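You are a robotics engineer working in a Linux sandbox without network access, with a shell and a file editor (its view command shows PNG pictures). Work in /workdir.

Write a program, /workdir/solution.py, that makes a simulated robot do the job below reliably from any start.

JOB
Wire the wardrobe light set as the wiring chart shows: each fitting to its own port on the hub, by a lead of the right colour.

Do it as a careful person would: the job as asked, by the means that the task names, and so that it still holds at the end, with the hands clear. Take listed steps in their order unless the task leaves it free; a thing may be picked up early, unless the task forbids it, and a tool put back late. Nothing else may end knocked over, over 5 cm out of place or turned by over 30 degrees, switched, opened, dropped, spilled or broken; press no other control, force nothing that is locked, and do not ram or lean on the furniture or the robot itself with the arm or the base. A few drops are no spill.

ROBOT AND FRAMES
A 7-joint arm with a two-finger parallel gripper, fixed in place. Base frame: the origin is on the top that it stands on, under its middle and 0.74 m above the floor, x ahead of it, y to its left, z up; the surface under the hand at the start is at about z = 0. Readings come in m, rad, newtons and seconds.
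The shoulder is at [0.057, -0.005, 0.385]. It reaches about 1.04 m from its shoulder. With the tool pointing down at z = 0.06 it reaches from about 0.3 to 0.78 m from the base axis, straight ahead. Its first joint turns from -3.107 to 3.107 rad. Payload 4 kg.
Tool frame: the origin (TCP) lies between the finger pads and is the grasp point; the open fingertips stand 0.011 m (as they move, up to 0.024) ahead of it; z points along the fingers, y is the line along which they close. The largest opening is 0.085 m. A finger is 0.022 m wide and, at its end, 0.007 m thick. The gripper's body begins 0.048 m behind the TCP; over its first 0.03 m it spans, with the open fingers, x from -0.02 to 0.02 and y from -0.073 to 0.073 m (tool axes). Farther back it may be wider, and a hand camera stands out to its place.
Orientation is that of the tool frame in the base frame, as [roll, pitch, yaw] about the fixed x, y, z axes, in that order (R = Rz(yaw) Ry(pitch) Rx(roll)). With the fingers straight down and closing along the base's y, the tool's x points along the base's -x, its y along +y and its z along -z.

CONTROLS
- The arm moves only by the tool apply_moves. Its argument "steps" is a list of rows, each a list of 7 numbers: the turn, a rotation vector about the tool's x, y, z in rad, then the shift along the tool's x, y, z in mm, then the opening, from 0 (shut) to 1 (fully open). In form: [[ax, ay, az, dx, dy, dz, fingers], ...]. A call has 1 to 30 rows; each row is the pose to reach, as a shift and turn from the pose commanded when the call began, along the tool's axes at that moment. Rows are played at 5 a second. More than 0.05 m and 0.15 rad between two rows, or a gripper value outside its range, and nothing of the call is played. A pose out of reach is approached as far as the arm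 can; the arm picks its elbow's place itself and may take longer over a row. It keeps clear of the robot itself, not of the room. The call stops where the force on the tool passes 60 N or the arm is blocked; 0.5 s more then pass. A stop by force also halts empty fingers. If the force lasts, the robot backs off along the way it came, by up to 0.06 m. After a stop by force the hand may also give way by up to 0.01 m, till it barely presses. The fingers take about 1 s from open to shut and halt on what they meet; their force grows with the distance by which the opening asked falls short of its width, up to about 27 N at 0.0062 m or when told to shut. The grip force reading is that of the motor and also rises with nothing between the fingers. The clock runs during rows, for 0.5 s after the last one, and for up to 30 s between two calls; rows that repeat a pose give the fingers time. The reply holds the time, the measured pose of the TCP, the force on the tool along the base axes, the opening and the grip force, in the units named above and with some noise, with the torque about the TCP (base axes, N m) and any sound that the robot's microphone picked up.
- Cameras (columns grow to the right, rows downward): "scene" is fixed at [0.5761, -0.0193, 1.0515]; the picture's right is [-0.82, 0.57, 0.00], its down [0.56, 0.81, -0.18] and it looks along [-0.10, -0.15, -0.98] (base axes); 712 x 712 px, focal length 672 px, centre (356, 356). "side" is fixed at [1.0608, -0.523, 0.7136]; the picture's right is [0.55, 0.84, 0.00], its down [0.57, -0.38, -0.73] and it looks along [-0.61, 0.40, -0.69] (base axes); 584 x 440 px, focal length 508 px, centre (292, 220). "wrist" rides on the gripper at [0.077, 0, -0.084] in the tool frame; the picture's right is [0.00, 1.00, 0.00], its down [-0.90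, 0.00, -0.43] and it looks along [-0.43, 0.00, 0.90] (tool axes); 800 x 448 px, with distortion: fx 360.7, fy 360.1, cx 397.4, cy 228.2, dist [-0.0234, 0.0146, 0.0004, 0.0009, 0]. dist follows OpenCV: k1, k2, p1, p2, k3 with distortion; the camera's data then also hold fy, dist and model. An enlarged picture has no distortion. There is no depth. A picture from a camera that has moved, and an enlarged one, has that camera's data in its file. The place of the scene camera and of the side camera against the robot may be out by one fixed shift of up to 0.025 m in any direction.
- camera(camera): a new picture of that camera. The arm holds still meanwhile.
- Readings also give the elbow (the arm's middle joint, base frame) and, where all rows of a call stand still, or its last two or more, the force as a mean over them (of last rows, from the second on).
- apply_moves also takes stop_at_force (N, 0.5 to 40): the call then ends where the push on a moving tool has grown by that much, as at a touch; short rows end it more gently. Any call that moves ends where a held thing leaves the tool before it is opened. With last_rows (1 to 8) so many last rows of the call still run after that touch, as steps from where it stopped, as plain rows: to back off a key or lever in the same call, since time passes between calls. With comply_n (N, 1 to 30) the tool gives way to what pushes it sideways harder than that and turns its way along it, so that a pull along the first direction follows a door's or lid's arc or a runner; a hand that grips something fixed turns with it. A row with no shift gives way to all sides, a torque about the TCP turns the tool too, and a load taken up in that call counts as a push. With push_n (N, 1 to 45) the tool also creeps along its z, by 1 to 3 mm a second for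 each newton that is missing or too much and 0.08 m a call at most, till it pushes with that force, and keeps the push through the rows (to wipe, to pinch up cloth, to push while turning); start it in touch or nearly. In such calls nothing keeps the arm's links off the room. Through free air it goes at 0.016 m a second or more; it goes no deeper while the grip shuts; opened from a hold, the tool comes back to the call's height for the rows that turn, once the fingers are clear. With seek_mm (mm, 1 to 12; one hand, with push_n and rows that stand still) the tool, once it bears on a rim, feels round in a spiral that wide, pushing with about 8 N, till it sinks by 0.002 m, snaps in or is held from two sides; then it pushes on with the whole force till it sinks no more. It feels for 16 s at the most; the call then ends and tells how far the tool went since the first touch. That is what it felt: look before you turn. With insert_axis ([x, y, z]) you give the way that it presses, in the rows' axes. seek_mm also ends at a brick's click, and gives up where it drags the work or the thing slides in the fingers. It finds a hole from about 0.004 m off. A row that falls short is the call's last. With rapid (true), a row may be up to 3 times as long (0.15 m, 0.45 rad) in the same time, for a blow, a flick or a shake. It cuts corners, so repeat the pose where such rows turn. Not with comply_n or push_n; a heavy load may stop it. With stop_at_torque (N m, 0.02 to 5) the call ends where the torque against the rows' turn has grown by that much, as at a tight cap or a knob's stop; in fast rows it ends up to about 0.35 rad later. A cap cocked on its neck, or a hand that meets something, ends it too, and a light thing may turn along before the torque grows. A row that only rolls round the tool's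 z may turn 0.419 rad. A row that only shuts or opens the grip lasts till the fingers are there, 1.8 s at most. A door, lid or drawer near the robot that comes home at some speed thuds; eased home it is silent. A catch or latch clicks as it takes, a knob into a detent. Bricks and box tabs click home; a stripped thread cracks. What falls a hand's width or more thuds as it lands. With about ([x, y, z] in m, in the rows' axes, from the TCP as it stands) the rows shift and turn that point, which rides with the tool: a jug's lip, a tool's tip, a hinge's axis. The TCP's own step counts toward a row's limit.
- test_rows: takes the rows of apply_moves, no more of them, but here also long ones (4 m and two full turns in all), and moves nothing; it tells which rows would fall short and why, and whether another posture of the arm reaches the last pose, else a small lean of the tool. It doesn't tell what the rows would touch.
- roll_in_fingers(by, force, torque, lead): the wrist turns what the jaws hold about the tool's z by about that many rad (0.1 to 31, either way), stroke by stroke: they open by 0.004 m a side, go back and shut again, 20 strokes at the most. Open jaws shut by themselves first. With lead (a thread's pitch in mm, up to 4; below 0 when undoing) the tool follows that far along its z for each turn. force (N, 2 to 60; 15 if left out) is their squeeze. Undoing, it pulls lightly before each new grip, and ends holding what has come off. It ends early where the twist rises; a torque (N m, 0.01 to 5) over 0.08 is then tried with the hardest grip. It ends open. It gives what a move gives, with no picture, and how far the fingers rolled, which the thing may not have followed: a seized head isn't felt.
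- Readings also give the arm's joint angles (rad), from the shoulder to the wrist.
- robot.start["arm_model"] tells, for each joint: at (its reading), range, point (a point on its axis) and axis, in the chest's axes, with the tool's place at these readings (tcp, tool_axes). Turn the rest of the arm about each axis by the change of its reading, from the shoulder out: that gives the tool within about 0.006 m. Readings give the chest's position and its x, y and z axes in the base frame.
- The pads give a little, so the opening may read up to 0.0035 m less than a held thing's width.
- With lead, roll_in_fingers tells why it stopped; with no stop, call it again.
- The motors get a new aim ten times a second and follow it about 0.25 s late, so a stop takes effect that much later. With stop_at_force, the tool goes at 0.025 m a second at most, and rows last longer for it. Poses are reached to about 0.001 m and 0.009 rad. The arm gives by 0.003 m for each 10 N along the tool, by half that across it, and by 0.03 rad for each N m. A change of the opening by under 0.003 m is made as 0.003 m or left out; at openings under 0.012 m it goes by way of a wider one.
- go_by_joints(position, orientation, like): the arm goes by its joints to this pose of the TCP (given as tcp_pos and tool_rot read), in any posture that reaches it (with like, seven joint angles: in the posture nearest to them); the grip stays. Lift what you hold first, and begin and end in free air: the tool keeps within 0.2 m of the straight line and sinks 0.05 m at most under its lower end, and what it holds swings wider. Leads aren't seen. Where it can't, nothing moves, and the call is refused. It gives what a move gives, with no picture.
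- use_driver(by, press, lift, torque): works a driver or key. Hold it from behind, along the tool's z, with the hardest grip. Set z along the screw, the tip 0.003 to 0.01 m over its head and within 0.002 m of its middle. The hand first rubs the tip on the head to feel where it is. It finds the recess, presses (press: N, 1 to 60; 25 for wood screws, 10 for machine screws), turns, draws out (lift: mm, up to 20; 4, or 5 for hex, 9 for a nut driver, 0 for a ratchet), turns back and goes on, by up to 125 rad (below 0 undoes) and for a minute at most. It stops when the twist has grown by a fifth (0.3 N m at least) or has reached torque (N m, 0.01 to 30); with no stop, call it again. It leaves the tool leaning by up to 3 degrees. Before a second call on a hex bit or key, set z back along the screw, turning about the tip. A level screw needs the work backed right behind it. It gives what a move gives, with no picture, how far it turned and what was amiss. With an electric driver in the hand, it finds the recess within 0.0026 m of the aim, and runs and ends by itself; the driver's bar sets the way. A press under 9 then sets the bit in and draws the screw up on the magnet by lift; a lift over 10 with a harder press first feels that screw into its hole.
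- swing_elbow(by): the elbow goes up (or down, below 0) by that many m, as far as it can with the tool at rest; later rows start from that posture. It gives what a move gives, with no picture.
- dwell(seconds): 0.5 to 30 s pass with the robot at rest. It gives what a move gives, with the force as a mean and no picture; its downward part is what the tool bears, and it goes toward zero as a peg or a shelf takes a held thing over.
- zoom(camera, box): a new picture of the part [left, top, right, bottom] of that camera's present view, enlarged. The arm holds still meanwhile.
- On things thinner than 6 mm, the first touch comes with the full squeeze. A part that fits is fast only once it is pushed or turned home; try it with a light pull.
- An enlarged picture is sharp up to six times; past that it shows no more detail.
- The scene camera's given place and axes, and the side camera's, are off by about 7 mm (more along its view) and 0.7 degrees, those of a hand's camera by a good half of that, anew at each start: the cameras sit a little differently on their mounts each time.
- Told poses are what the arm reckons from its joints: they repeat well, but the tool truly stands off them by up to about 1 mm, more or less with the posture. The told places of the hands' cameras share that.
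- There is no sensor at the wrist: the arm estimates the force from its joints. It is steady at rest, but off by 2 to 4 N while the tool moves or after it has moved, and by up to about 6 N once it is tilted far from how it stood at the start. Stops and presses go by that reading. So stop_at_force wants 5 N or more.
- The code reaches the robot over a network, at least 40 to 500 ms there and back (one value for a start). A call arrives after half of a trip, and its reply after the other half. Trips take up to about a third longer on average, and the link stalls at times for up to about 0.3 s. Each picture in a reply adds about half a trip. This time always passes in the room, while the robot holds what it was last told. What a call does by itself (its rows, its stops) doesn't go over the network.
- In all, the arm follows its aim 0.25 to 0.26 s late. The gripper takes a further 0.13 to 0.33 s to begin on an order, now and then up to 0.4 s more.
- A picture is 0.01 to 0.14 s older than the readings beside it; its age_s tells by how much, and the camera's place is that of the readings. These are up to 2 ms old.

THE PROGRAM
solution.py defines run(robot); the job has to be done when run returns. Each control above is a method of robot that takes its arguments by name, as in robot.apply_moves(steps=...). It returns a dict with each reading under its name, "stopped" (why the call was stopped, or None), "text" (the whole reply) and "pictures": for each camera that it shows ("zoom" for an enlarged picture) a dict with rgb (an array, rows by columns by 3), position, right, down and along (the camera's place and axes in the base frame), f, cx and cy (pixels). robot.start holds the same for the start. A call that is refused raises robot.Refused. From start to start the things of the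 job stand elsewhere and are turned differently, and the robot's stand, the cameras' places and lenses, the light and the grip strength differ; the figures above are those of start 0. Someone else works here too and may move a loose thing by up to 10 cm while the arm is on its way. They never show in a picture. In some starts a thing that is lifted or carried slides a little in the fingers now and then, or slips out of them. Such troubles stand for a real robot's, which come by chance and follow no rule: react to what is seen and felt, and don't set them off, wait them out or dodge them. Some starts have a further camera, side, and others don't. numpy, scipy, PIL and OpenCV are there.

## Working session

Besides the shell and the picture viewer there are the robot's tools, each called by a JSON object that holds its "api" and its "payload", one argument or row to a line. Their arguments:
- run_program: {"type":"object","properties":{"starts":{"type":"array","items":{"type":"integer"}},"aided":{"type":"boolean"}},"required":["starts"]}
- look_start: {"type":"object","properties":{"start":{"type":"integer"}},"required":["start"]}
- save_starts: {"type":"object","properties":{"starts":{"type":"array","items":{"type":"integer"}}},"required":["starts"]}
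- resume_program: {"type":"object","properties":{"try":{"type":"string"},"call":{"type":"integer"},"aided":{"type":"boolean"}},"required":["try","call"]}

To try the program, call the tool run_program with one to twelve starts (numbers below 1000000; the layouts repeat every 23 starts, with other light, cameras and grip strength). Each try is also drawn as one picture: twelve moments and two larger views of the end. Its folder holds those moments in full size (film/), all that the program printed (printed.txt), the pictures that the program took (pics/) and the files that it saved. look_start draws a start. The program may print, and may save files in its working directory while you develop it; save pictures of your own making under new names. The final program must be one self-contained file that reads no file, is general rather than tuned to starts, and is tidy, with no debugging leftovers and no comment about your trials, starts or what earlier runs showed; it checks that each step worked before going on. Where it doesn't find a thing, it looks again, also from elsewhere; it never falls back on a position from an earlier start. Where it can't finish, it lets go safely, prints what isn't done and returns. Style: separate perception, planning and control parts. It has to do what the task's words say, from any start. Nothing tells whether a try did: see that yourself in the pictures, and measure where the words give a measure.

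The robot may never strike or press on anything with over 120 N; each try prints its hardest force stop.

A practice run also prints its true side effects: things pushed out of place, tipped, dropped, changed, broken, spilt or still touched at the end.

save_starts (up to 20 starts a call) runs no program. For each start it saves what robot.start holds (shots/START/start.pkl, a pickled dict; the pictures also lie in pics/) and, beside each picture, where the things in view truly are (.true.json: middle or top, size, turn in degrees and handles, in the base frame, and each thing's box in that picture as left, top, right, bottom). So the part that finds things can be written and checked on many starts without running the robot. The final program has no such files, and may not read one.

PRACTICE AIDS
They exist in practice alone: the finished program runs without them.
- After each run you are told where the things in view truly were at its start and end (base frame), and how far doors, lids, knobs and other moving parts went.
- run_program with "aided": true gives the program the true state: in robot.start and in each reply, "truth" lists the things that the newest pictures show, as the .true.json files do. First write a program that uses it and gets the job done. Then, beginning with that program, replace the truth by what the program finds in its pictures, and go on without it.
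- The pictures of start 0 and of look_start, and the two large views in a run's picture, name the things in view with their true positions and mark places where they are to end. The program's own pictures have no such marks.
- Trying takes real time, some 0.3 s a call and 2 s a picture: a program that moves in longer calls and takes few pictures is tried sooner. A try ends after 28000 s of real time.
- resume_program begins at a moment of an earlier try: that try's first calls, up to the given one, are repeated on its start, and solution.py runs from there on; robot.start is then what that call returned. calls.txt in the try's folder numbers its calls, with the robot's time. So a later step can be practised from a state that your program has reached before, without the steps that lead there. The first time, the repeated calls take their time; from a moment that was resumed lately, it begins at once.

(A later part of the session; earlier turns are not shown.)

```bash
cd /workdir; ls; ls dev dev/src runs; wc -l dev/src/*
```

```text
dev
pics
runs
shots
solution.py
start0
view
dev:
ba.py
base.py
charts.pkl
cloud.npy
e1.py
e2.py
e3.py
e4.py
e5.py
e6.py
e7.py
frame.npy
ikfit.py
kfit.py
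kits.pkl
lib.py
m2.py
meas.py
meas2.py
mm.py
montage.py
ports.py
rec.py
src
survey.pkl
t2.py
t3.py
t4.py
t_kit.py
truths.py
util.py

dev/src:
10_base.py
20_picture.py
30_kit.py
40_leads.py

runs:
003_start3
004_start0
005_start0
006_start0
007_start0
008_start0
009_start0
010_start0
011_start0
  135 dev/src/10_base.py
   87 dev/src/20_picture.py
  202 dev/src/30_kit.py
  348 dev/src/40_leads.py
  772 total
```

```bash
cd /workdir/dev/src; cat 10_base.py 20_picture.py
```

```text
"""Wire the wardrobe light set as its chart shows.

Perception finds the kit, reads the chart and locates plugs and cords.
Planning chooses grasps, places and arm paths that keep clear of the room.
Control moves the arm, picks plugs up and pushes them home.
Lengths are in metres, angles in radians and forces in newtons.
"""
import itertools
from dataclasses import dataclass, field

import cv2
import numpy as np
from scipy import ndimage
from scipy.optimize import least_squares, linear_sum_assignment
from scipy.spatial import cKDTree
from scipy.spatial.transform import Rotation

MM = 0.001
UP = np.array([0.0, 0.0, 1.0])

# The kit's frame: origin on the table under the middle of the hub's front face,
# x along the row of ports, y the way that plugs go in, z up.
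HUB_NAMES = ("IN", "A", "B", "1", "2", "3")
FITTING_NAMES = ("LEFT DOOR", "SPOT", "DRIVER", "DRAWER", "RIGHT DOOR", "HINGE")
PORT_NAMES = HUB_NAMES + FITTING_NAMES
PORTS = MM * np.array([[x, 0, 32] for x in (-85, -51, -17, 17, 51, 85)]
                      + [[x, 90, 75] for x in (-225, -140, -40, 65, 150, 228)])
PORT_RADIUS = 3.2 * MM
PLATE_BOX = MM * np.array([[-125, 0, 0], [125, 90, 18]])
HUB_BOX = MM * np.array([[-106, 0, 18], [106, 40, 46]])
BATTEN_BOX = MM * np.array([[-268, 90, 0], [268, 157, 63]])
FITTING_BOXES = [MM * np.array([[x - half, 90, 63], [x + half, 90 + depth, 88]])
                 for x, half, depth in zip(PORTS[6:, 0] / MM, (19, 29, 39, 35, 19, 22), (40, 64, 46, 44, 40, 40))]
DARK_FITTINGS = (0, 4)

# The chart leans back behind the kit; places on it are (across, up its slope).
CHART_FOOT = MM * np.array([0, 167, 0])
CHART_SLOPE = np.array([0.0, np.sin(0.49), np.cos(0.49)])
CHART_HALF_WIDTH, CHART_LENGTH = 210 * MM, 306 * MM
CHART_FITTING_ENDS = np.c_[0.762 * PORTS[6:, 0], np.full(6, 216 * MM)]
CHART_HUB_ENDS = np.c_[1.553 * PORTS[:6, 0], np.full(6, 140 * MM)]

# A plug, measured along its axis from the middle of its body toward the pin.
BODY_HALF, BODY_RADIUS = 13 * MM, 5.5 * MM
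PIN_TIP, PIN_RADIUS = 22 * MM, 2.75 * MM
TAIL_END, TAIL_RADII = -23 * MM, (4.2 * MM, 2.9 * MM)
CORD_RADIUS, CORD_LENGTH = 2 * MM, 0.35
COLOURS = ("red", "blue", "white")

# The robot's own stand, in the base frame.
STAND_BOXES = [np.array([[-0.10, -0.145, 0.06], [0.13, 0.225, 0.102]]),
               np.array([[-0.09, -0.09, 0.0], [0.09, 0.09, 0.06]]),
               np.array([[-0.095, 0.115, 0.1], [-0.005, 0.21, 1.3]])]


# ----------------------------------------------------------------------------
# Geometry
# ----------------------------------------------------------------------------

def norm(v):
    return np.linalg.norm(v, axis=-1)


def unit(v):
    v = np.asarray(v, float)
    return v / np.maximum(norm(v), 1e-12)[..., None]


def level(v):
    """The horizontal unit vector along v."""
    return unit([v[0], v[1], 0.0])


def heading(angle):
    return np.array([np.cos(angle), np.sin(angle), 0.0])


def at_height(xy, z):
    xy = np.asarray(xy, float)[..., :2]
    return np.concatenate([xy, np.full(xy.shape[:-1] + (1,), z)], -1)


def turn(rotvec):
    return Rotation.from_rotvec(rotvec).as_matrix()


def turn_vector(rot):
    return Rotation.from_matrix(rot).as_rotvec()


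def box_corners(box):
    return np.array(list(itertools.product(*box.T)))


def box_distance(points, box):
    """Signed distance of points from a box given by its low and high corner."""
    outside = np.maximum(box[0] - points, points - box[1])
    return norm(np.maximum(outside, 0)) + np.minimum(outside.max(-1), 0)


def lattice(xs, ys):
    return np.stack(np.meshgrid(xs, ys), -1)


@dataclass(eq=False)
class Pose:
    pos: np.ndarray
    rot: np.ndarray

    def outer(self, points):
        return np.asarray(points) @ self.rot.T + self.pos

    def inner(self, points):
        return (np.asarray(points) - self.pos) @ self.rot

    def shifted(self, by):
        return Pose(self.pos + by, self.rot)

    def toward(self, other, share):
        swing = turn_vector(self.rot.T @ other.rot)
        return Pose(self.pos + share * (other.pos - self.pos), self.rot @ turn(share * swing))

    def angle_to(self, other):
        return norm(turn_vector(self.rot.T @ other.rot))


def chart_frame(kit):
    across = np.array([1.0, 0.0, 0.0])
    return Pose(kit.outer(CHART_FOOT), kit.rot @ np.c_[across, CHART_SLOPE, np.cross(across, CHART_SLOPE)])


class Setback(Exception):
    """A step did not work; the robot can look again and try something else."""


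# ----------------------------------------------------------------------------
# Perception: pictures
# ----------------------------------------------------------------------------

def bilinear(image, xy):
    """Values of an image at points (x, y), given in an array of any shape."""
    flat = np.asarray(xy, np.float32).reshape(-1, 2)
    rows = np.pad(flat, ((0, -len(flat) % 256), (0, 0))).reshape(-1, 256, 2)
    values = cv2.remap(image, rows, None, cv2.INTER_LINEAR)
    return values.reshape((-1,) + image.shape[2:])[:len(flat)].reshape(np.shape(xy)[:-1] + image.shape[2:])


def ramp(x, zero, one):
    return np.clip((x - zero) / (one - zero), 0, 1)


def disc(radius):
    return cv2.getStructuringElement(cv2.MORPH_ELLIPSE, (2 * int(radius) + 1,) * 2)


class Picture:
    """A picture with its camera; for the hand's camera also the finger gap at the time."""

    def __init__(self, data, gap=None):
        left, _, right = np.linalg.svd(np.array([data["right"], data["down"], data["along"]], float).T)
        self.told = self.camera = Pose(np.array(data["position"], float), left @ right)
        self.rgb = np.asarray(data["rgb"], np.float32)
        self.focal = np.array([data["f"], data.get("fy", data["f"])])
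        self.centre = np.array([data["cx"], data["cy"]]) - 0.5
        self.dist = np.array(data.get("dist", np.zeros(5)), float)
        self.gap = gap

    def remount(self, error):
        """Correct the camera's told pose by a turn and a shift along its own axes."""
        self.camera = Pose(self.told.outer(error[3:]), self.told.rot @ turn(error[:3]))
        return self

    def project(self, points):
        local = self.camera.inner(points)
        depth = np.maximum(local[..., 2], 1e-3)
        x, y = np.clip(local[..., 0] / depth, -4, 4), np.clip(local[..., 1] / depth, -4, 4)
        if self.dist.any():
            k1, k2, p1, p2, k3 = self.dist
            r2 = np.minimum(x * x + y * y, 2.5)
            radial = 1 + r2 * (k1 + r2 * (k2 + r2 * k3))
            x, y = (x * radial + 2 * p1 * x * y + p2 * (r2 + 2 * x * x),
                    y * radial + 2 * p2 * x * y + p1 * (r2 + 2 * y * y))
        return np.stack([x, y], -1) * self.focal + self.centre

    def sample(self, points, image=None):
        return bilinear(self.rgb if image is None else image, self.project(points))

    def pixel_size(self, points):
        return norm(points - self.camera.pos) / self.focal[0]

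    def box_mask(self, corners):
        """Where a box, given by its corners, shows in the picture."""
        shares = np.linspace(0, 1, 12)[:, None, None, None]
        points = (corners[:, None] * shares + corners[None] * (1 - shares)).reshape(-1, 3)
        points = points[self.camera.inner(points)[:, 2] > 0.03]
        mask = np.zeros(self.rgb.shape[:2], np.uint8)
        if len(points) > 2:
            cv2.fillConvexPoly(mask, cv2.convexHull(np.int32(np.round(self.project(points)))), 1)
        return mask > 0

    def open_view(self):
        """1 where the gripper does not hide the scene."""
        height, width = self.rgb.shape[:2]
        if self.gap is None:
            return np.ones((height, width), np.float32)
        rays = (lattice(np.arange(width), np.arange(height)) - self.centre) / self.focal
        return np.float32(~behind_gripper(rays, self.gap))

    def hues(self):
        """Log ratios of red and of blue to green, and the log brightness."""
        red, green, blue = cv2.split(np.log(cv2.GaussianBlur(self.rgb, (0, 0), 0.6) + 10))
        return red - green, blue - green, (red + green + blue) / 3


def behind_gripper(rays, gap):
    """Whether rays (x, y at unit depth) of the hand's camera may meet the gripper."""
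    across, down = np.abs(rays[..., 0]), rays[..., 1]
    tips = 0.02 + 0.08 * (gap / 0.085) ** 2
    outer_edge = 4.6 * gap + 0.2 + 0.5 * (down - tips) + 4 * np.maximum(down - 0.3, 0)
    return (down > tips) & (across > 3.7 * gap - 0.04) & (across < outer_edge)
```

```bash
cd /workdir/dev/src; cat 30_kit.py
```

```text
# ----------------------------------------------------------------------------
# Perception: the kit and its chart
# ----------------------------------------------------------------------------

def material_maps(picture):
    """Per material, 1 where a pixel looks like it, down to -1 where not, 0 where hidden."""
    red, blue, bright = picture.hues()
    view = picture.open_view()
    table = ramp(red, -0.03, -0.09) * ramp(blue, 0.2, 0.1)
    usual = np.median(bright[table * view > 0.5]) if (table * view).mean() > 0.03 else np.median(bright)
    maps = {"table": table,
            "wood": ramp(blue, -0.2, -0.3) * ramp(red, 0.0, 0.06),
            "white": ramp(bright - usual, 0.15, 0.3) * ramp(np.abs(red), 0.13, 0.08) * ramp(blue, -0.25, -0.18),
            "dark": ramp(bright - usual, -0.3, -0.5)}
    return {name: np.float32((1.3 * share - 0.3 - 0.7 * table * (name != "table")) * view)
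            for name, share in maps.items()}


def kit_swatches():
    """Points on and round the kit, each set with its material and weight."""
    def points(xs, ys, z):
        return MM * at_height(lattice(xs, ys).reshape(-1, 2), z)

    def tops(fittings):
        return np.vstack([points(PORTS[6 + k, 0] / MM + np.array([-11, 0, 11]), [100, 120], 88) for k in fittings])

    between = [-257, -190, -95, 14, 116, 187, 259]
    return [("white", 2, points(np.arange(-102, 103, 34), [6, 20, 34], 46)),
            ("white", 2, tops(k for k in range(6) if k not in DARK_FITTINGS)),
            ("dark", 1, tops(DARK_FITTINGS)),
            ("wood", 2, points(between, [98, 122, 148], 63)),
            ("wood", 1, points([-118, 118], [10, 30, 50, 70], 18)),
            ("table", 1, np.vstack([points(np.arange(-120, 121, 30), [-22], 0),
                                    points([-250, -200, -150, 150, 200, 250], [10, 50], 0)]))]


def locate_kit(pictures, near=None):
    """The kit's pose to a few millimetres, and how well it matches the pictures (at most 1)."""
    swatches = kit_swatches()
    maps = [material_maps(picture) for picture in pictures]

    def best_of(middle, span, step, angles):
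        offsets = np.arange(-span, span + step / 2, step)
        places = at_height(middle[:2] + lattice(offsets, offsets).reshape(-1, 2), 0)
        if len(places) > 2000:
            hub_white = sum(p.sample(places + 0.046 * UP, cv2.dilate(m["white"], disc(0.03 * p.focal[0]))) > 0.3
                            for p, m in zip(pictures, maps))
            near_wood = sum(p.sample(places + 0.018 * UP, cv2.dilate(m["wood"], disc(0.07 * p.focal[0]))) > 0.3
                            for p, m in zip(pictures, maps))
            likely = hub_white * near_wood > 0
            places = places[likely] if likely.any() else places[:1]
        scores = np.zeros((len(angles), len(places)))
        for row, angle in zip(scores, angles):
            for material, weight, points in swatches:
                world = places[:, None] + points @ turn(angle * UP).T
                for picture, materials in zip(pictures, maps):
                    row += weight * picture.sample(world, materials[material]).mean(1)
        i, j = np.unravel_index(scores.argmax(), scores.shape)
        return places[j], angles[i], scores[i, j] / len(pictures) / sum(s[1] for s in swatches)

    if near is None:
        place, angle, _ = best_of(np.array([0.2, 0.0]), 0.85, 0.014, np.arange(0, 2 * np.pi, 0.1))
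    else:
        angle = np.arctan2(near.rot[1, 0], near.rot[0, 0])
        place, angle, _ = best_of(near.pos, 0.07, 0.007, angle + np.linspace(-0.12, 0.12, 7))
    place, angle, score = best_of(place, 0.016, 0.002, angle + np.linspace(-0.07, 0.07, 15))
    return Pose(place, turn(angle * UP)), score


def find_port(picture, kit, port, reach):
    """The point of a port's face at which the picture shows its hole, or None."""
    expected = kit.outer(PORTS[port])
    facing = unit(expected - picture.camera.pos) @ kit.rot[:, 1]
    if facing < 0.3:
        return None
    pixel = picture.pixel_size(expected)
    step = np.clip(pixel / 3, 0.08 * MM, 0.2 * MM)

    def square(half):
        offsets = step * np.arange(-round(half / step), round(half / step) + 1)
        return lattice(offsets, offsets)

    radius = norm(square(4.6 * MM))
    template = np.float32(radius > PORT_RADIUS)
    if port - 6 in DARK_FITTINGS:
        template *= radius < PORT_RADIUS + 0.8 * MM
    template = cv2.GaussianBlur(template, (0, 0), sigmaX=0.7 * pixel / step, sigmaY=0.7 * pixel / step / facing)
    face = expected + square(4.6 * MM + reach) @ kit.rot[:, [0, 2]].T
    patch = np.float32(np.sqrt(picture.sample(face).mean(-1)))
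    match = cv2.matchTemplate(patch, template, cv2.TM_CCOEFF_NORMED)
    _, score, _, (col, row) = cv2.minMaxLoc(match)
    inside = 0 < min(row, col) and max(row, col) < len(match) - 1
    return face[row + len(template) // 2, col + len(template) // 2] if score > 0.65 and inside else None


def port_sightings(picture, kit, reach):
    """The ports that show in a picture, and their pixel places."""
    in_view = picture.sample(kit.outer(PORTS), cv2.erode(picture.open_view(), disc(8), borderValue=0)) > 0.99
    found = {port: find_port(picture, kit, port, reach) for port in np.flatnonzero(in_view)}
    ports = [port for port, place in found.items() if place is not None]
    return ports, picture.project(np.reshape([found[port] for port in ports], (-1, 3)))


def calibrate(sightings, kit):
    """From (picture, ports, pixels) triples: the kit's pose, the camera's mounting error and the misfit in pixels."""
    spread = np.r_[[0.002, 0.002, 0.1, 0.03, 0.03, 0.0006], [0.005] * 3, [0.004] * 3,
                   ([0.0006] * 3 + [0.0003] * 3) * len(sightings)]

    def moved(change):
        return Pose(at_height(kit.pos, 0) + change[3:6], turn(change[:3]) @ upright)

    def misfits(x):
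        change = x * spread
        ports = moved(change).outer(PORTS)
        return np.concatenate([(picture.remount(change[6:12] + own).project(ports[seen]) - pixels).ravel()
                               for (picture, seen, pixels), own in zip(sightings, change[12:].reshape(-1, 6))])

    def residuals(x, scale):
        misfit = misfits(x) / 0.25
        return np.r_[misfit / (1 + (misfit / scale) ** 2) ** 0.375, x]

    upright = turn(np.arctan2(kit.rot[1, 0], kit.rot[0, 0]) * UP)
    x = np.zeros(len(spread))
    for scale in (20, 2):
        x = least_squares(residuals, x, args=(scale,), max_nfev=25).x
    misfit = np.median(np.abs(misfits(x)))
    error = (x * spread)[6:12]
    for picture, _, _ in sightings:
        picture.remount(error)
    return moved(x * spread), error, misfit


def chart_frame_lines():
    """Points on the lines round the chart's hub and fittings."""
    def outline(left, right, low, high):
        return np.vstack([lattice(np.arange(left, right, 9), [low, high]).reshape(-1, 2),
                          lattice([left, right], np.arange(low, high, 4)).reshape(-1, 2)])

    boxes = [outline(x - 27.5, x + 27.5, 231, 269) for x in CHART_FITTING_ENDS[:, 0] / MM]
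    return at_height(MM * np.vstack(boxes + [outline(-167.5, 167.5, 84, 125)] * 2), 0)


def ink(picture, width):
    """How much darker each pixel is than the paper round it, from 0 to 1."""
    darkest = picture.rgb.min(-1)
    paper = cv2.morphologyEx(darkest, cv2.MORPH_CLOSE, disc(max(width, 2)))
    return np.float32(ramp((paper - darkest) / (paper + 40), 0.04, 0.3) * picture.open_view())


def locate_chart(picture, kit):
    """The chart's frame, and how much of its printed lines shows there (at most 1)."""
    usual, lines = chart_frame(kit), chart_frame_lines()
    pixel = picture.pixel_size(usual.outer([0, 0.18, 0]))
    marks = ink(picture, 5 * MM / pixel)

    def frame(x, y, angle):
        return Pose(usual.pos + kit.rot @ [x, y, 0], turn(angle * UP) @ usual.rot)

    def ranked(middle, spans, step):
        sharp = cv2.GaussianBlur(marks, (0, 0), max(0.6 * step / pixel, 0.5))
        sharp -= cv2.GaussianBlur(marks, (0, 0), (step + 4 * MM) / pixel)
        xs, ys, angles = (m + np.arange(-s, s + d / 2, d) for m, s, d in zip(middle, spans, (step, step, step / 0.2)))
        places = lattice(xs, ys).reshape(-1, 2)
        shifts = at_height(places, 0) @ kit.rot.T
        scores = np.array([picture.sample(frame(0, 0, a).outer(lines) + shifts[:, None], sharp).mean(1) for a in angles])
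        return sorted(((row.max(), *places[row.argmax()], a) for row, a in zip(scores, angles)), reverse=True)

    rough = ranked((0, 0.02, 0), (0.2, 0.08, 0.3), 4 * MM)[:4]
    chart = frame(*max(ranked(guess[1:], (6 * MM, 6 * MM, 0.025), 0.8 * MM)[0] for guess in rough)[1:])
    return chart, picture.sample(chart.outer(lines), cv2.dilate(marks, disc(1))).mean()


@dataclass(frozen=True)
class Wire:
    hub: int
    fitting: int
    colour: str

    def __str__(self):
        return f"{PORT_NAMES[self.fitting]} to {PORT_NAMES[self.hub]} ({self.colour})"


def read_chart(picture, chart):
    """The wires that the chart shows, or None where it cannot be read with certainty."""
    pixel = picture.pixel_size(chart.outer([0, 0.18, 0]))
    marks = ink(picture, 5 * MM / pixel)
    drawn, lines = np.zeros((6, 6)), {}
    for i, j in itertools.product(range(6), repeat=2):
        line = np.linspace(CHART_FITTING_ENDS[i], CHART_HUB_ENDS[j], 60)
        across = unit(line[-1] - line[0])[::-1] * [1, -1]
        sides = [line[:, None] + side * np.linspace(1, 4, 7)[:, None] * MM * across for side in (-1, 1)]
        edges = [picture.sample(chart.outer(at_height(side, 0)), marks).max(1) for side in sides]
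        drawn[i, j], lines[i, j] = np.mean(np.minimum(*edges) > 0.25), chart.outer(at_height(line, 0))
    wires = []
    for i, j in zip(*linear_sum_assignment(-drawn)):
        if drawn[i, j] < 0.8 or np.delete(drawn[i], j).max() > drawn[i, j] - 0.15:
            return None
        red, _, blue = np.median(picture.sample(lines[i, j]), 0)
        wires.append(Wire(int(j), 6 + int(i), "red" if red > 1.6 * blue else "blue" if blue > 1.5 * red else "white"))
    return wires
```

```bash
cd /workdir/dev/src; cat 40_leads.py
```

```text
# ----------------------------------------------------------------------------
# Perception: leads
# ----------------------------------------------------------------------------

TABLE_LAYER = 3


def colour_layers(picture, pixel):
    """How much each pixel looks like a red, blue or white lead, or like the table."""
    red, blue, bright = picture.hues()
    green = (red < -0.04) & (red + blue < -0.09) & (bright > 3.9)
    if green.mean() > 0.04:
        table = [np.median(channel[green]) for channel in (red, blue, bright)]
    else:
        table = [-0.16, -0.08, np.percentile(bright, 90) - 0.5]
    red, blue, bright = red - table[0], blue - table[1], bright - table[2]
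    bare = ramp(red, 0.09, 0.05) * ramp(blue, 0.2, 0.12) * ramp(blue, -0.25, -0.15) * ramp(bright, -1.3, -1.0)
    weight = np.float32(bare * ramp(bright, 0.35, 0.2))
    window = (2 * int(0.025 / pixel) + 1,) * 2
    shade = cv2.blur(weight * np.float32(bright), window) / (cv2.blur(weight, window) + 0.02)
    white = np.minimum.reduce([ramp(bright - shade, 0.08, 0.28), ramp(red, 0.04, 0.085), ramp(red, 0.36, 0.28),
                               ramp(blue, -0.12, -0.05), ramp(blue, 0.3, 0.2)])
    return np.float32(np.dstack([ramp(red, 0.4, 0.75) * ramp(red + blue, 0.25, 0.5),
                                 ramp(blue, 0.17, 0.42) * ramp(bright, -1.6, -1.3) * ramp(red, 0.25, 0.1),
                                 white, bare]))


@dataclass(eq=False)
class Plug:
    colour: str
    centre: np.ndarray
    axis: np.ndarray
    score: float = 0.0

    def at(self, along):
        return self.centre + np.multiply.outer(along, self.axis)


def plug_likeness(sample, centres, axes):
    """How much a colour layer, read by sample(points), looks like a plug at each pose (at most 1)."""
    sides = unit(np.cross(UP, axes))

    def cover(alongs, acrosses):
        along, across = MM * lattice(alongs, acrosses).reshape(-1, 2).T
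        return sample(centres[..., None, :] + along[:, None] * axes[..., None, :]
                      + across[:, None] * sides[..., None, :]).mean(-1)

    body = cover([-11, -5, 0, 5, 11], [-3.8, 0, 3.8])
    left, right = cover([-10, -3, 4, 11], [7.8]), cover([-10, -3, 4, 11], [-7.8])
    tail = 0.5 * cover([-15, -18], [-2.6, 2.6]) + 0.5 * cover([-21, -24, -27, -30], [0])
    ahead = 0.5 * cover([15.5, 18], [-4.4, 4.4]) + 0.5 * cover([24, 27, 30], [-1, 1])
    return (1.6 * body - 1 + 0.4 * tail - 0.4 * ahead - 0.15 * cover([-17, -21], [-5.8, 5.8])
            - 0.4 * np.minimum(left, right) - 0.15 * np.maximum(left, right))


class TableMap:
    """The table seen from above, pieced together from pictures; a cell is a millimetre wide."""

    LOW, SIZE, HEIGHT = np.array([-0.72, -0.52]), (860, 1440), 3.5 * MM

    def __init__(self, kit):
        self.kit = kit
        self.layers = np.zeros(self.SIZE + (4,), np.float32)
        self.quality = np.zeros(self.SIZE, np.float32)
        self.source = np.zeros(self.SIZE, np.uint8)
        self.cameras = []

    def places(self, cells):
        return self.kit.outer(at_height(self.LOW + MM * np.asarray(cells), self.HEIGHT))

    def cells(self, places):
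        return (self.kit.inner(places)[..., :2] - self.LOW) / MM

    def sample(self, places, image):
        return bilinear(image, self.cells(places))

    def add(self, picture, hidden, pale):
        """Paste a picture in, but for its hidden part; in its pale part white leads cannot be told."""
        rows, cols = self.SIZE
        places = self.places(lattice(np.arange(1.5, cols, 4), np.arange(1.5, rows, 4)))
        rays = places - picture.camera.pos
        quality = (rays[..., 2] / norm(rays)) ** 2 * MM / picture.pixel_size(places)
        pixels, quality = (cv2.resize(np.float32(x), (cols, rows)) for x in (picture.project(places), quality))
        pixel = 1.2 * picture.camera.pos[2] / picture.focal[0]
        layers = colour_layers(picture, pixel)
        broad = cv2.morphologyEx(np.uint8(layers[..., 2] > 0.3), cv2.MORPH_OPEN, np.ones((int(0.03 / pixel),) * 2))
        layers[..., 2] *= ~pale & (cv2.dilate(broad, disc(3)) == 0)
        quality *= cv2.remap(picture.open_view() * ~hidden, pixels, None, cv2.INTER_LINEAR) > 0.99
        better = quality > self.quality
        self.layers[better] = cv2.remap(layers, pixels, None, cv2.INTER_LINEAR)[better]
        self.quality[better] = quality[better]
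        self.source[better] = len(self.cameras)
        self.cameras.append(picture.camera.pos)

    def top(self):
        """Where the table is."""
        bare = cv2.morphologyEx(np.uint8(self.layers[..., TABLE_LAYER] > 0.5), cv2.MORPH_OPEN, np.ones((9, 9)))
        _, labels, stats, _ = cv2.connectedComponentsWithStats(cv2.dilate(bare, np.ones((25, 25))))
        areas = np.r_[0, stats[1:, cv2.CC_STAT_AREA]]
        points = cv2.findNonZero(bare * (areas > 0.15 * areas.max())[labels])
        mask = np.zeros(self.SIZE, np.uint8)
        if points is not None:
            cv2.fillConvexPoly(mask, cv2.convexHull(points), 1)
        return mask

    def resting_place(self, place, radius):
        """Where a thing that shows at a place truly lies, as it may rest on the kit."""
        col, row = np.clip(np.int32(self.cells(place)), 0, np.array(self.SIZE[::-1]) - 1)
        ray = self.cameras[self.source[row, col]] - place
        points = place + np.outer((np.arange(0.1, radius - 1e-4, -0.5 * MM) - place[2]) / ray[2], ray)
        return points[np.argmax(points[:, 2] <= support_height(self.kit, points) + radius + 1e-4)]


def support_height(kit, places):
    """The height of the table or of the kit's top at each place."""
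    flat = kit.inner(places)[..., :2]
    return np.max([box[1, 2] * ((flat > box[0, :2]) & (flat < box[1, :2])).all(-1)
                   for box in (PLATE_BOX, HUB_BOX, BATTEN_BOX, *FITTING_BOXES)], 0)


def find_plugs(table, layer, colour):
    """The plugs of one colour on the map, the clearest first."""
    thick = cv2.GaussianBlur(layer, (0, 0), 3.0)
    cells = 2 * np.argwhere(thick[::2, ::2] > 0.68)[:4000, ::-1]
    if not len(cells):
        return []

    def sample(points):
        return table.sample(points, layer)

    def best_axes(centres, angles):
        axes = np.array([heading(angle) for angle in angles])
        scores = plug_likeness(sample, centres[:, None], axes[None])
        return scores.max(1), angles[scores.argmax(1)]

    centres = table.places(cells)
    scores, angles = best_axes(centres, np.arange(0, 2 * np.pi, np.pi / 18))
    nudges = at_height(0.7 * MM * lattice(np.arange(-3, 4), np.arange(-3, 4)).reshape(-1, 2), 0)
    plugs = []
    while scores.max() > 0.35:
        k = scores.argmax()
        fine, fine_angles = best_axes(centres[k] + nudges, angles[k] + np.linspace(-0.15, 0.15, 11))
        plug = Plug(colour, centres[k] + nudges[fine.argmax()], heading(fine_angles[fine.argmax()]), fine.max())
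        offsets = centres - plug.centre
        scores[(np.abs(offsets @ plug.axis) < 0.026) & (norm(np.cross(offsets, plug.axis)) < 0.008)] = 0
        if plug.score > 0.5:
            plugs.append(plug)
    return plugs


@dataclass(eq=False)
class Cord:
    """A stretch of cord, from a plug (if one was seen) to wherever it could be followed."""
    colour: str
    points: np.ndarray
    plug: Plug = None
    far_plug: Plug = None

    STEP = 4 * MM

    @property
    def length(self):
        return self.STEP * (len(self.points) - 1)


def cord_gains(table, layer):
    """What following a cord gains at each cell: most on its middle, a loss on the bare table."""
    near = cv2.GaussianBlur(layer, (0, 0), 1.1)
    ridge = near - 0.35 * cv2.GaussianBlur(layer, (0, 0), 3.0)
    return np.float32(np.minimum(2.0 * ridge, 1.1 + 0.3 * ridge) - 0.3 - 0.7 * table.layers[..., TABLE_LAYER] * (1 - near))


def follow_cord(table, gains, start, direction, ends=(), blind_steps=0):
    """The smooth line along which a cord runs on from a point, and the plug among ends at which it arrives."""
    bends = np.array([-0.42, -0.28, -0.16, -0.07, 0, 0.07, 0.16, 0.28, 0.42])
    paths = start[None, None]
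    angles, totals = np.array([np.arctan2(direction[1], direction[0])]), np.zeros(1)
    best = (0.0, paths[0], None)
    for step in range(1, int(1.1 * CORD_LENGTH / Cord.STEP)):
        angles = (angles[:, None] + bends).ravel()
        parents = np.repeat(np.arange(len(paths)), len(bends))
        ways = np.c_[np.cos(angles), np.sin(angles), np.zeros(len(angles))]
        places = paths[parents, -1] + Cord.STEP * ways
        gain = (table.sample(places, gains) + table.sample(places - 0.5 * Cord.STEP * ways, gains)) / 2
        if step <= blind_steps:
            gain = np.maximum(gain, 0)
        if step > 8:
            gain -= 1.2 * (norm(paths[parents, :-6] - places[:, None]).min(1) < 2.8 * MM)
        for plug in ends:
            gain -= 1.5 * (norm(places[:, None] - plug.at(MM * np.array([-14, -7, 0, 7]))).min(1) < 5 * MM)
        totals = totals[parents] + gain - 5 * np.tile(bends, len(paths)) ** 2
        order = np.argsort(-totals)
        keys = np.round(np.c_[places[order, :2] / (2 * MM), angles[order] / 0.2])
        keep = order[np.sort(np.unique(keys, axis=0, return_index=True)[1])[:70]]
        paths = np.concatenate([paths[parents[keep]], places[keep, None]], 1)
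        angles, totals, ways = angles[keep], totals[keep], ways[keep]
        if totals[0] > best[0]:
            best = (totals[0], paths[0], None)
        misfit = abs(step * Cord.STEP - CORD_LENGTH)
        for plug in ends if misfit < 0.06 else ():
            arrived = np.flatnonzero((norm(paths[:, -1] - plug.at(TAIL_END)) < 4.5 * MM) & (ways @ plug.axis > 0.7))
            if len(arrived) and totals[arrived[0]] + 25 - 200 * misfit > best[0]:
                best = (totals[arrived[0]] + 25 - 200 * misfit, paths[arrived[0]], plug)
        if totals[0] < best[0] - (30 if best[2] else 9):
            break
    return best[1], best[2]


class Scene:
    """What lies on the table: loose plugs with their cords, and the free room between them."""

    def __init__(self, table, colours):
        self.table = table
        top = table.top()
        self.layers = {colour: table.layers[..., k] * top for k, colour in enumerate(COLOURS)}
        self.leads = np.float32(table.layers[..., :3].max(-1))
        bare = cv2.medianBlur(np.uint8(table.layers[..., TABLE_LAYER] > 0.3), 9) * top
        leads = cv2.morphologyEx(np.uint8(self.leads > 0.6), cv2.MORPH_OPEN, np.ones((2, 2)))
        self.clearance = MM * cv2.distanceTransform(bare * (1 - leads), cv2.DIST_L2, 3)
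        self.gains = {colour: cord_gains(table, self.layers[colour]) for colour in colours}
        self.cords = []
        for colour in colours:
            plugs = find_plugs(table, self.layers[colour], colour)[:10]
            for plug in plugs:
                points, far_plug = follow_cord(table, self.gains[colour], plug.at(TAIL_END), -plug.axis,
                                               [other for other in plugs if other is not plug])
                self.cords.append(Cord(colour, points, plug, far_plug))
            for plug in plugs:
                plug.centre = table.resting_place(plug.centre, BODY_RADIUS)

    def room_at(self, places):
        return self.table.sample(places, self.clearance)

    def leads_at(self, places, colour=None):
        return self.table.sample(places, self.layers[colour] if colour else self.leads)


def plug_outline(centre, axis, eye, parts):
    """Points on a plug's outline as seen from the eye, and points just outside them."""
    toward = eye - centre - ((eye - centre) @ axis) * axis
    near, side = unit(toward), unit(np.cross(axis, toward))
    behind = (eye - centre) @ axis < 0
    on, off = [], []

    def flanks(alongs, radii):
        for sign in (-1, 1):
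            lean = radii / norm(toward)
            outward = np.outer(lean, near) + np.outer(sign * np.sqrt(1 - lean ** 2), side)
            on.append(centre + np.outer(alongs, axis) + radii[:, None] * outward)
            off.append(outward)

    def rim(along, radius, angles, end):
        half = 1 if behind == (end > 0) else -1
        points = centre + along * axis + radius * (np.outer(half * np.cos(angles), near) + np.outer(np.sin(angles), side))
        tangents = np.outer(-half * np.sin(angles), near) + np.outer(np.cos(angles), side)
        outward = unit(np.cross(tangents, eye - points))
        on.append(points)
        off.append(outward * np.sign(end * outward @ axis)[:, None])

    rim(BODY_HALF, BODY_RADIUS - 0.1 * MM, np.linspace(-1.3, 1.3, 14), 1)
    rim(-BODY_HALF, BODY_RADIUS - 0.1 * MM, np.outer([-1, 1], np.linspace(1.0, 1.45, 5)).ravel(), -1)
    alongs = np.linspace(-16 * MM, TAIL_END + MM, 7)
    flanks(alongs, np.interp(alongs, [TAIL_END, -BODY_HALF], TAIL_RADII[::-1]))
    if "body" in parts:
        flanks(np.linspace(-12 * MM, 12 * MM, 16), np.full(16, BODY_RADIUS))
    coloured = sum(map(len, on))
    if "pin" in parts:
        flanks(np.linspace(17.5 * MM, 19 * MM, 3), np.full(3, PIN_RADIUS))
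        ball = centre + (PIN_TIP - PIN_RADIUS) * axis
        onward = unit(np.cross(eye - ball, side))
        angles = np.linspace(-1.2, 1.2, 9)
        outward = np.outer(np.cos(angles), onward * np.sign(onward @ axis)) + np.outer(np.sin(angles), side)
        on.append(ball + PIN_RADIUS * outward)
        off.append(outward)
    return np.vstack(on), np.vstack(off), coloured


def edge_strengths(picture, colour, points, outward, coloured, offsets):
    """How well an edge of the plug shows at offsets outward from each outline point."""
    width = max(0.9 * picture.pixel_size(points[0]), 0.15 * MM)
    inner, outer = (picture.sample(points[:, None] + (offsets + d)[:, None] * outward[:, None]) for d in (-width, width))
    change = np.sqrt(inner + 5) - np.sqrt(outer + 5)
    tint = {"red": [1.0, -0.8, -0.2], "blue": [-0.6, -0.4, 1.0], "white": [0.8, -0.3, 0.5]}[colour]
    strength = np.maximum(change @ tint, 0.3 * norm(change))
    strength[coloured:] = 0.6 * norm(change[coloured:])
    return strength


def fit_outline(pictures, colour, pose_of, start, spread, parts, reaches):
    """Fit a plug's outline to the pictures' edges.

    pose_of(x) gives the centre and the axis; x is expected within spread of zero.
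    Returns x and the share of the outline that lies on an edge.
    """
    x = np.array(start, float)
    for reach in reaches:
        offsets = np.linspace(-reach, reach, 31)
        slopes, gaps, weights = [], [], []
        for picture in pictures:
            points, outward, coloured = plug_outline(*pose_of(x), picture.camera.pos, parts)
            strength = edge_strengths(picture, colour, points, outward, coloured, offsets)
            strength *= np.exp(-0.5 * (offsets / reach) ** 2)
            gaps.append(offsets[strength.argmax(1)])
            weights.append(ramp(strength.max(1), 0.15, 0.7))
            slopes.append(np.array([((plug_outline(*pose_of(x + d), picture.camera.pos, parts)[0] - points) * outward).sum(1)
                                    for d in 1e-3 * np.diag(spread)]).T / 1e-3)
        slopes, gaps, weights = np.clip(np.vstack(slopes), -0.05, 0.05), np.concatenate(gaps), np.concatenate(weights)
        change, scale = np.zeros(len(x)), max(0.2 * reach, 0.15 * MM)
        for _ in range(6):
            trust = weights / (1 + ((gaps - slopes @ change) / scale) ** 2) / (2 * scale) ** 2
            change = np.linalg.solve(slopes.T * trust @ slopes + np.eye(len(x)), slopes.T * trust @ gaps - x / spread)
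        x += change * spread
    return x, np.mean((weights > 0.3) & (np.abs(gaps - slopes @ change) < 0.4 * MM))


def measure_plug(pictures, seen):
    """A lying plug's pose from close pictures; seen is how the first picture shows it."""
    layers = [np.ascontiguousarray(colour_layers(p, p.pixel_size(seen.centre))[..., COLOURS.index(seen.colour)])
              for p in pictures]
    ray = unit(pictures[0].camera.pos - seen.centre)
    heights, slopes = np.arange(0.005, 0.1, MM), np.linspace(-0.6, 0.6, 13)
    centres = seen.centre + np.outer((heights - seen.centre[2]) / ray[2], ray)
    axes = unit(seen.axis + np.outer(slopes, ray))
    scores = np.mean([plug_likeness(lambda points: picture.sample(points, layer), centres[:, None], axes[None])
                      for picture, layer in zip(pictures, layers)], 0)
    i, j = np.unravel_index(np.argmax(scores - heights[:, None] - 0.15 * np.abs(slopes)), scores.shape)
    side = level(np.cross(UP, axes[j]))

    def pose_of(x):
        return centres[i] + x[:3], unit(axes[j] + x[3] * side + x[4] * UP)

    x, share = fit_outline(pictures, seen.colour, pose_of, np.zeros(5), np.array([0.004, 0.004, 0.006, 0.2, 0.3]),
                           ["body"], MM * np.array([2.5, 1.6, 1.0, 0.7, 0.7]))
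    return Plug(seen.colour, *pose_of(x), share * (scores[i, j] > 0.45))


def measure_held_plug(picture, tool, held):
    """The pose in the tool's frame of the plug between the fingers, which was last known as held."""
    def pose_of(x):
        return tool.outer(held.centre + x[:3]), tool.rot @ turn([0, x[3], 0]) @ held.axis

    loose = np.array([0.004, 0.001, 0.004, 0.12])
    fits = [fit_outline([picture], held.colour, pose_of, [along, 0, 0, 0], loose, ["pin"], MM * np.array([1.8, 1.2, 0.7, 0.5]))
            for along in MM * np.array([0, -3, 3, -6, 6])]
    x, share = max(fits, key=lambda fit: fit[1] - 0.02 * norm(fit[0] / loose))
    return Plug(held.colour, held.centre + x[:3], turn([0, x[3], 0]) @ held.axis, share)
```

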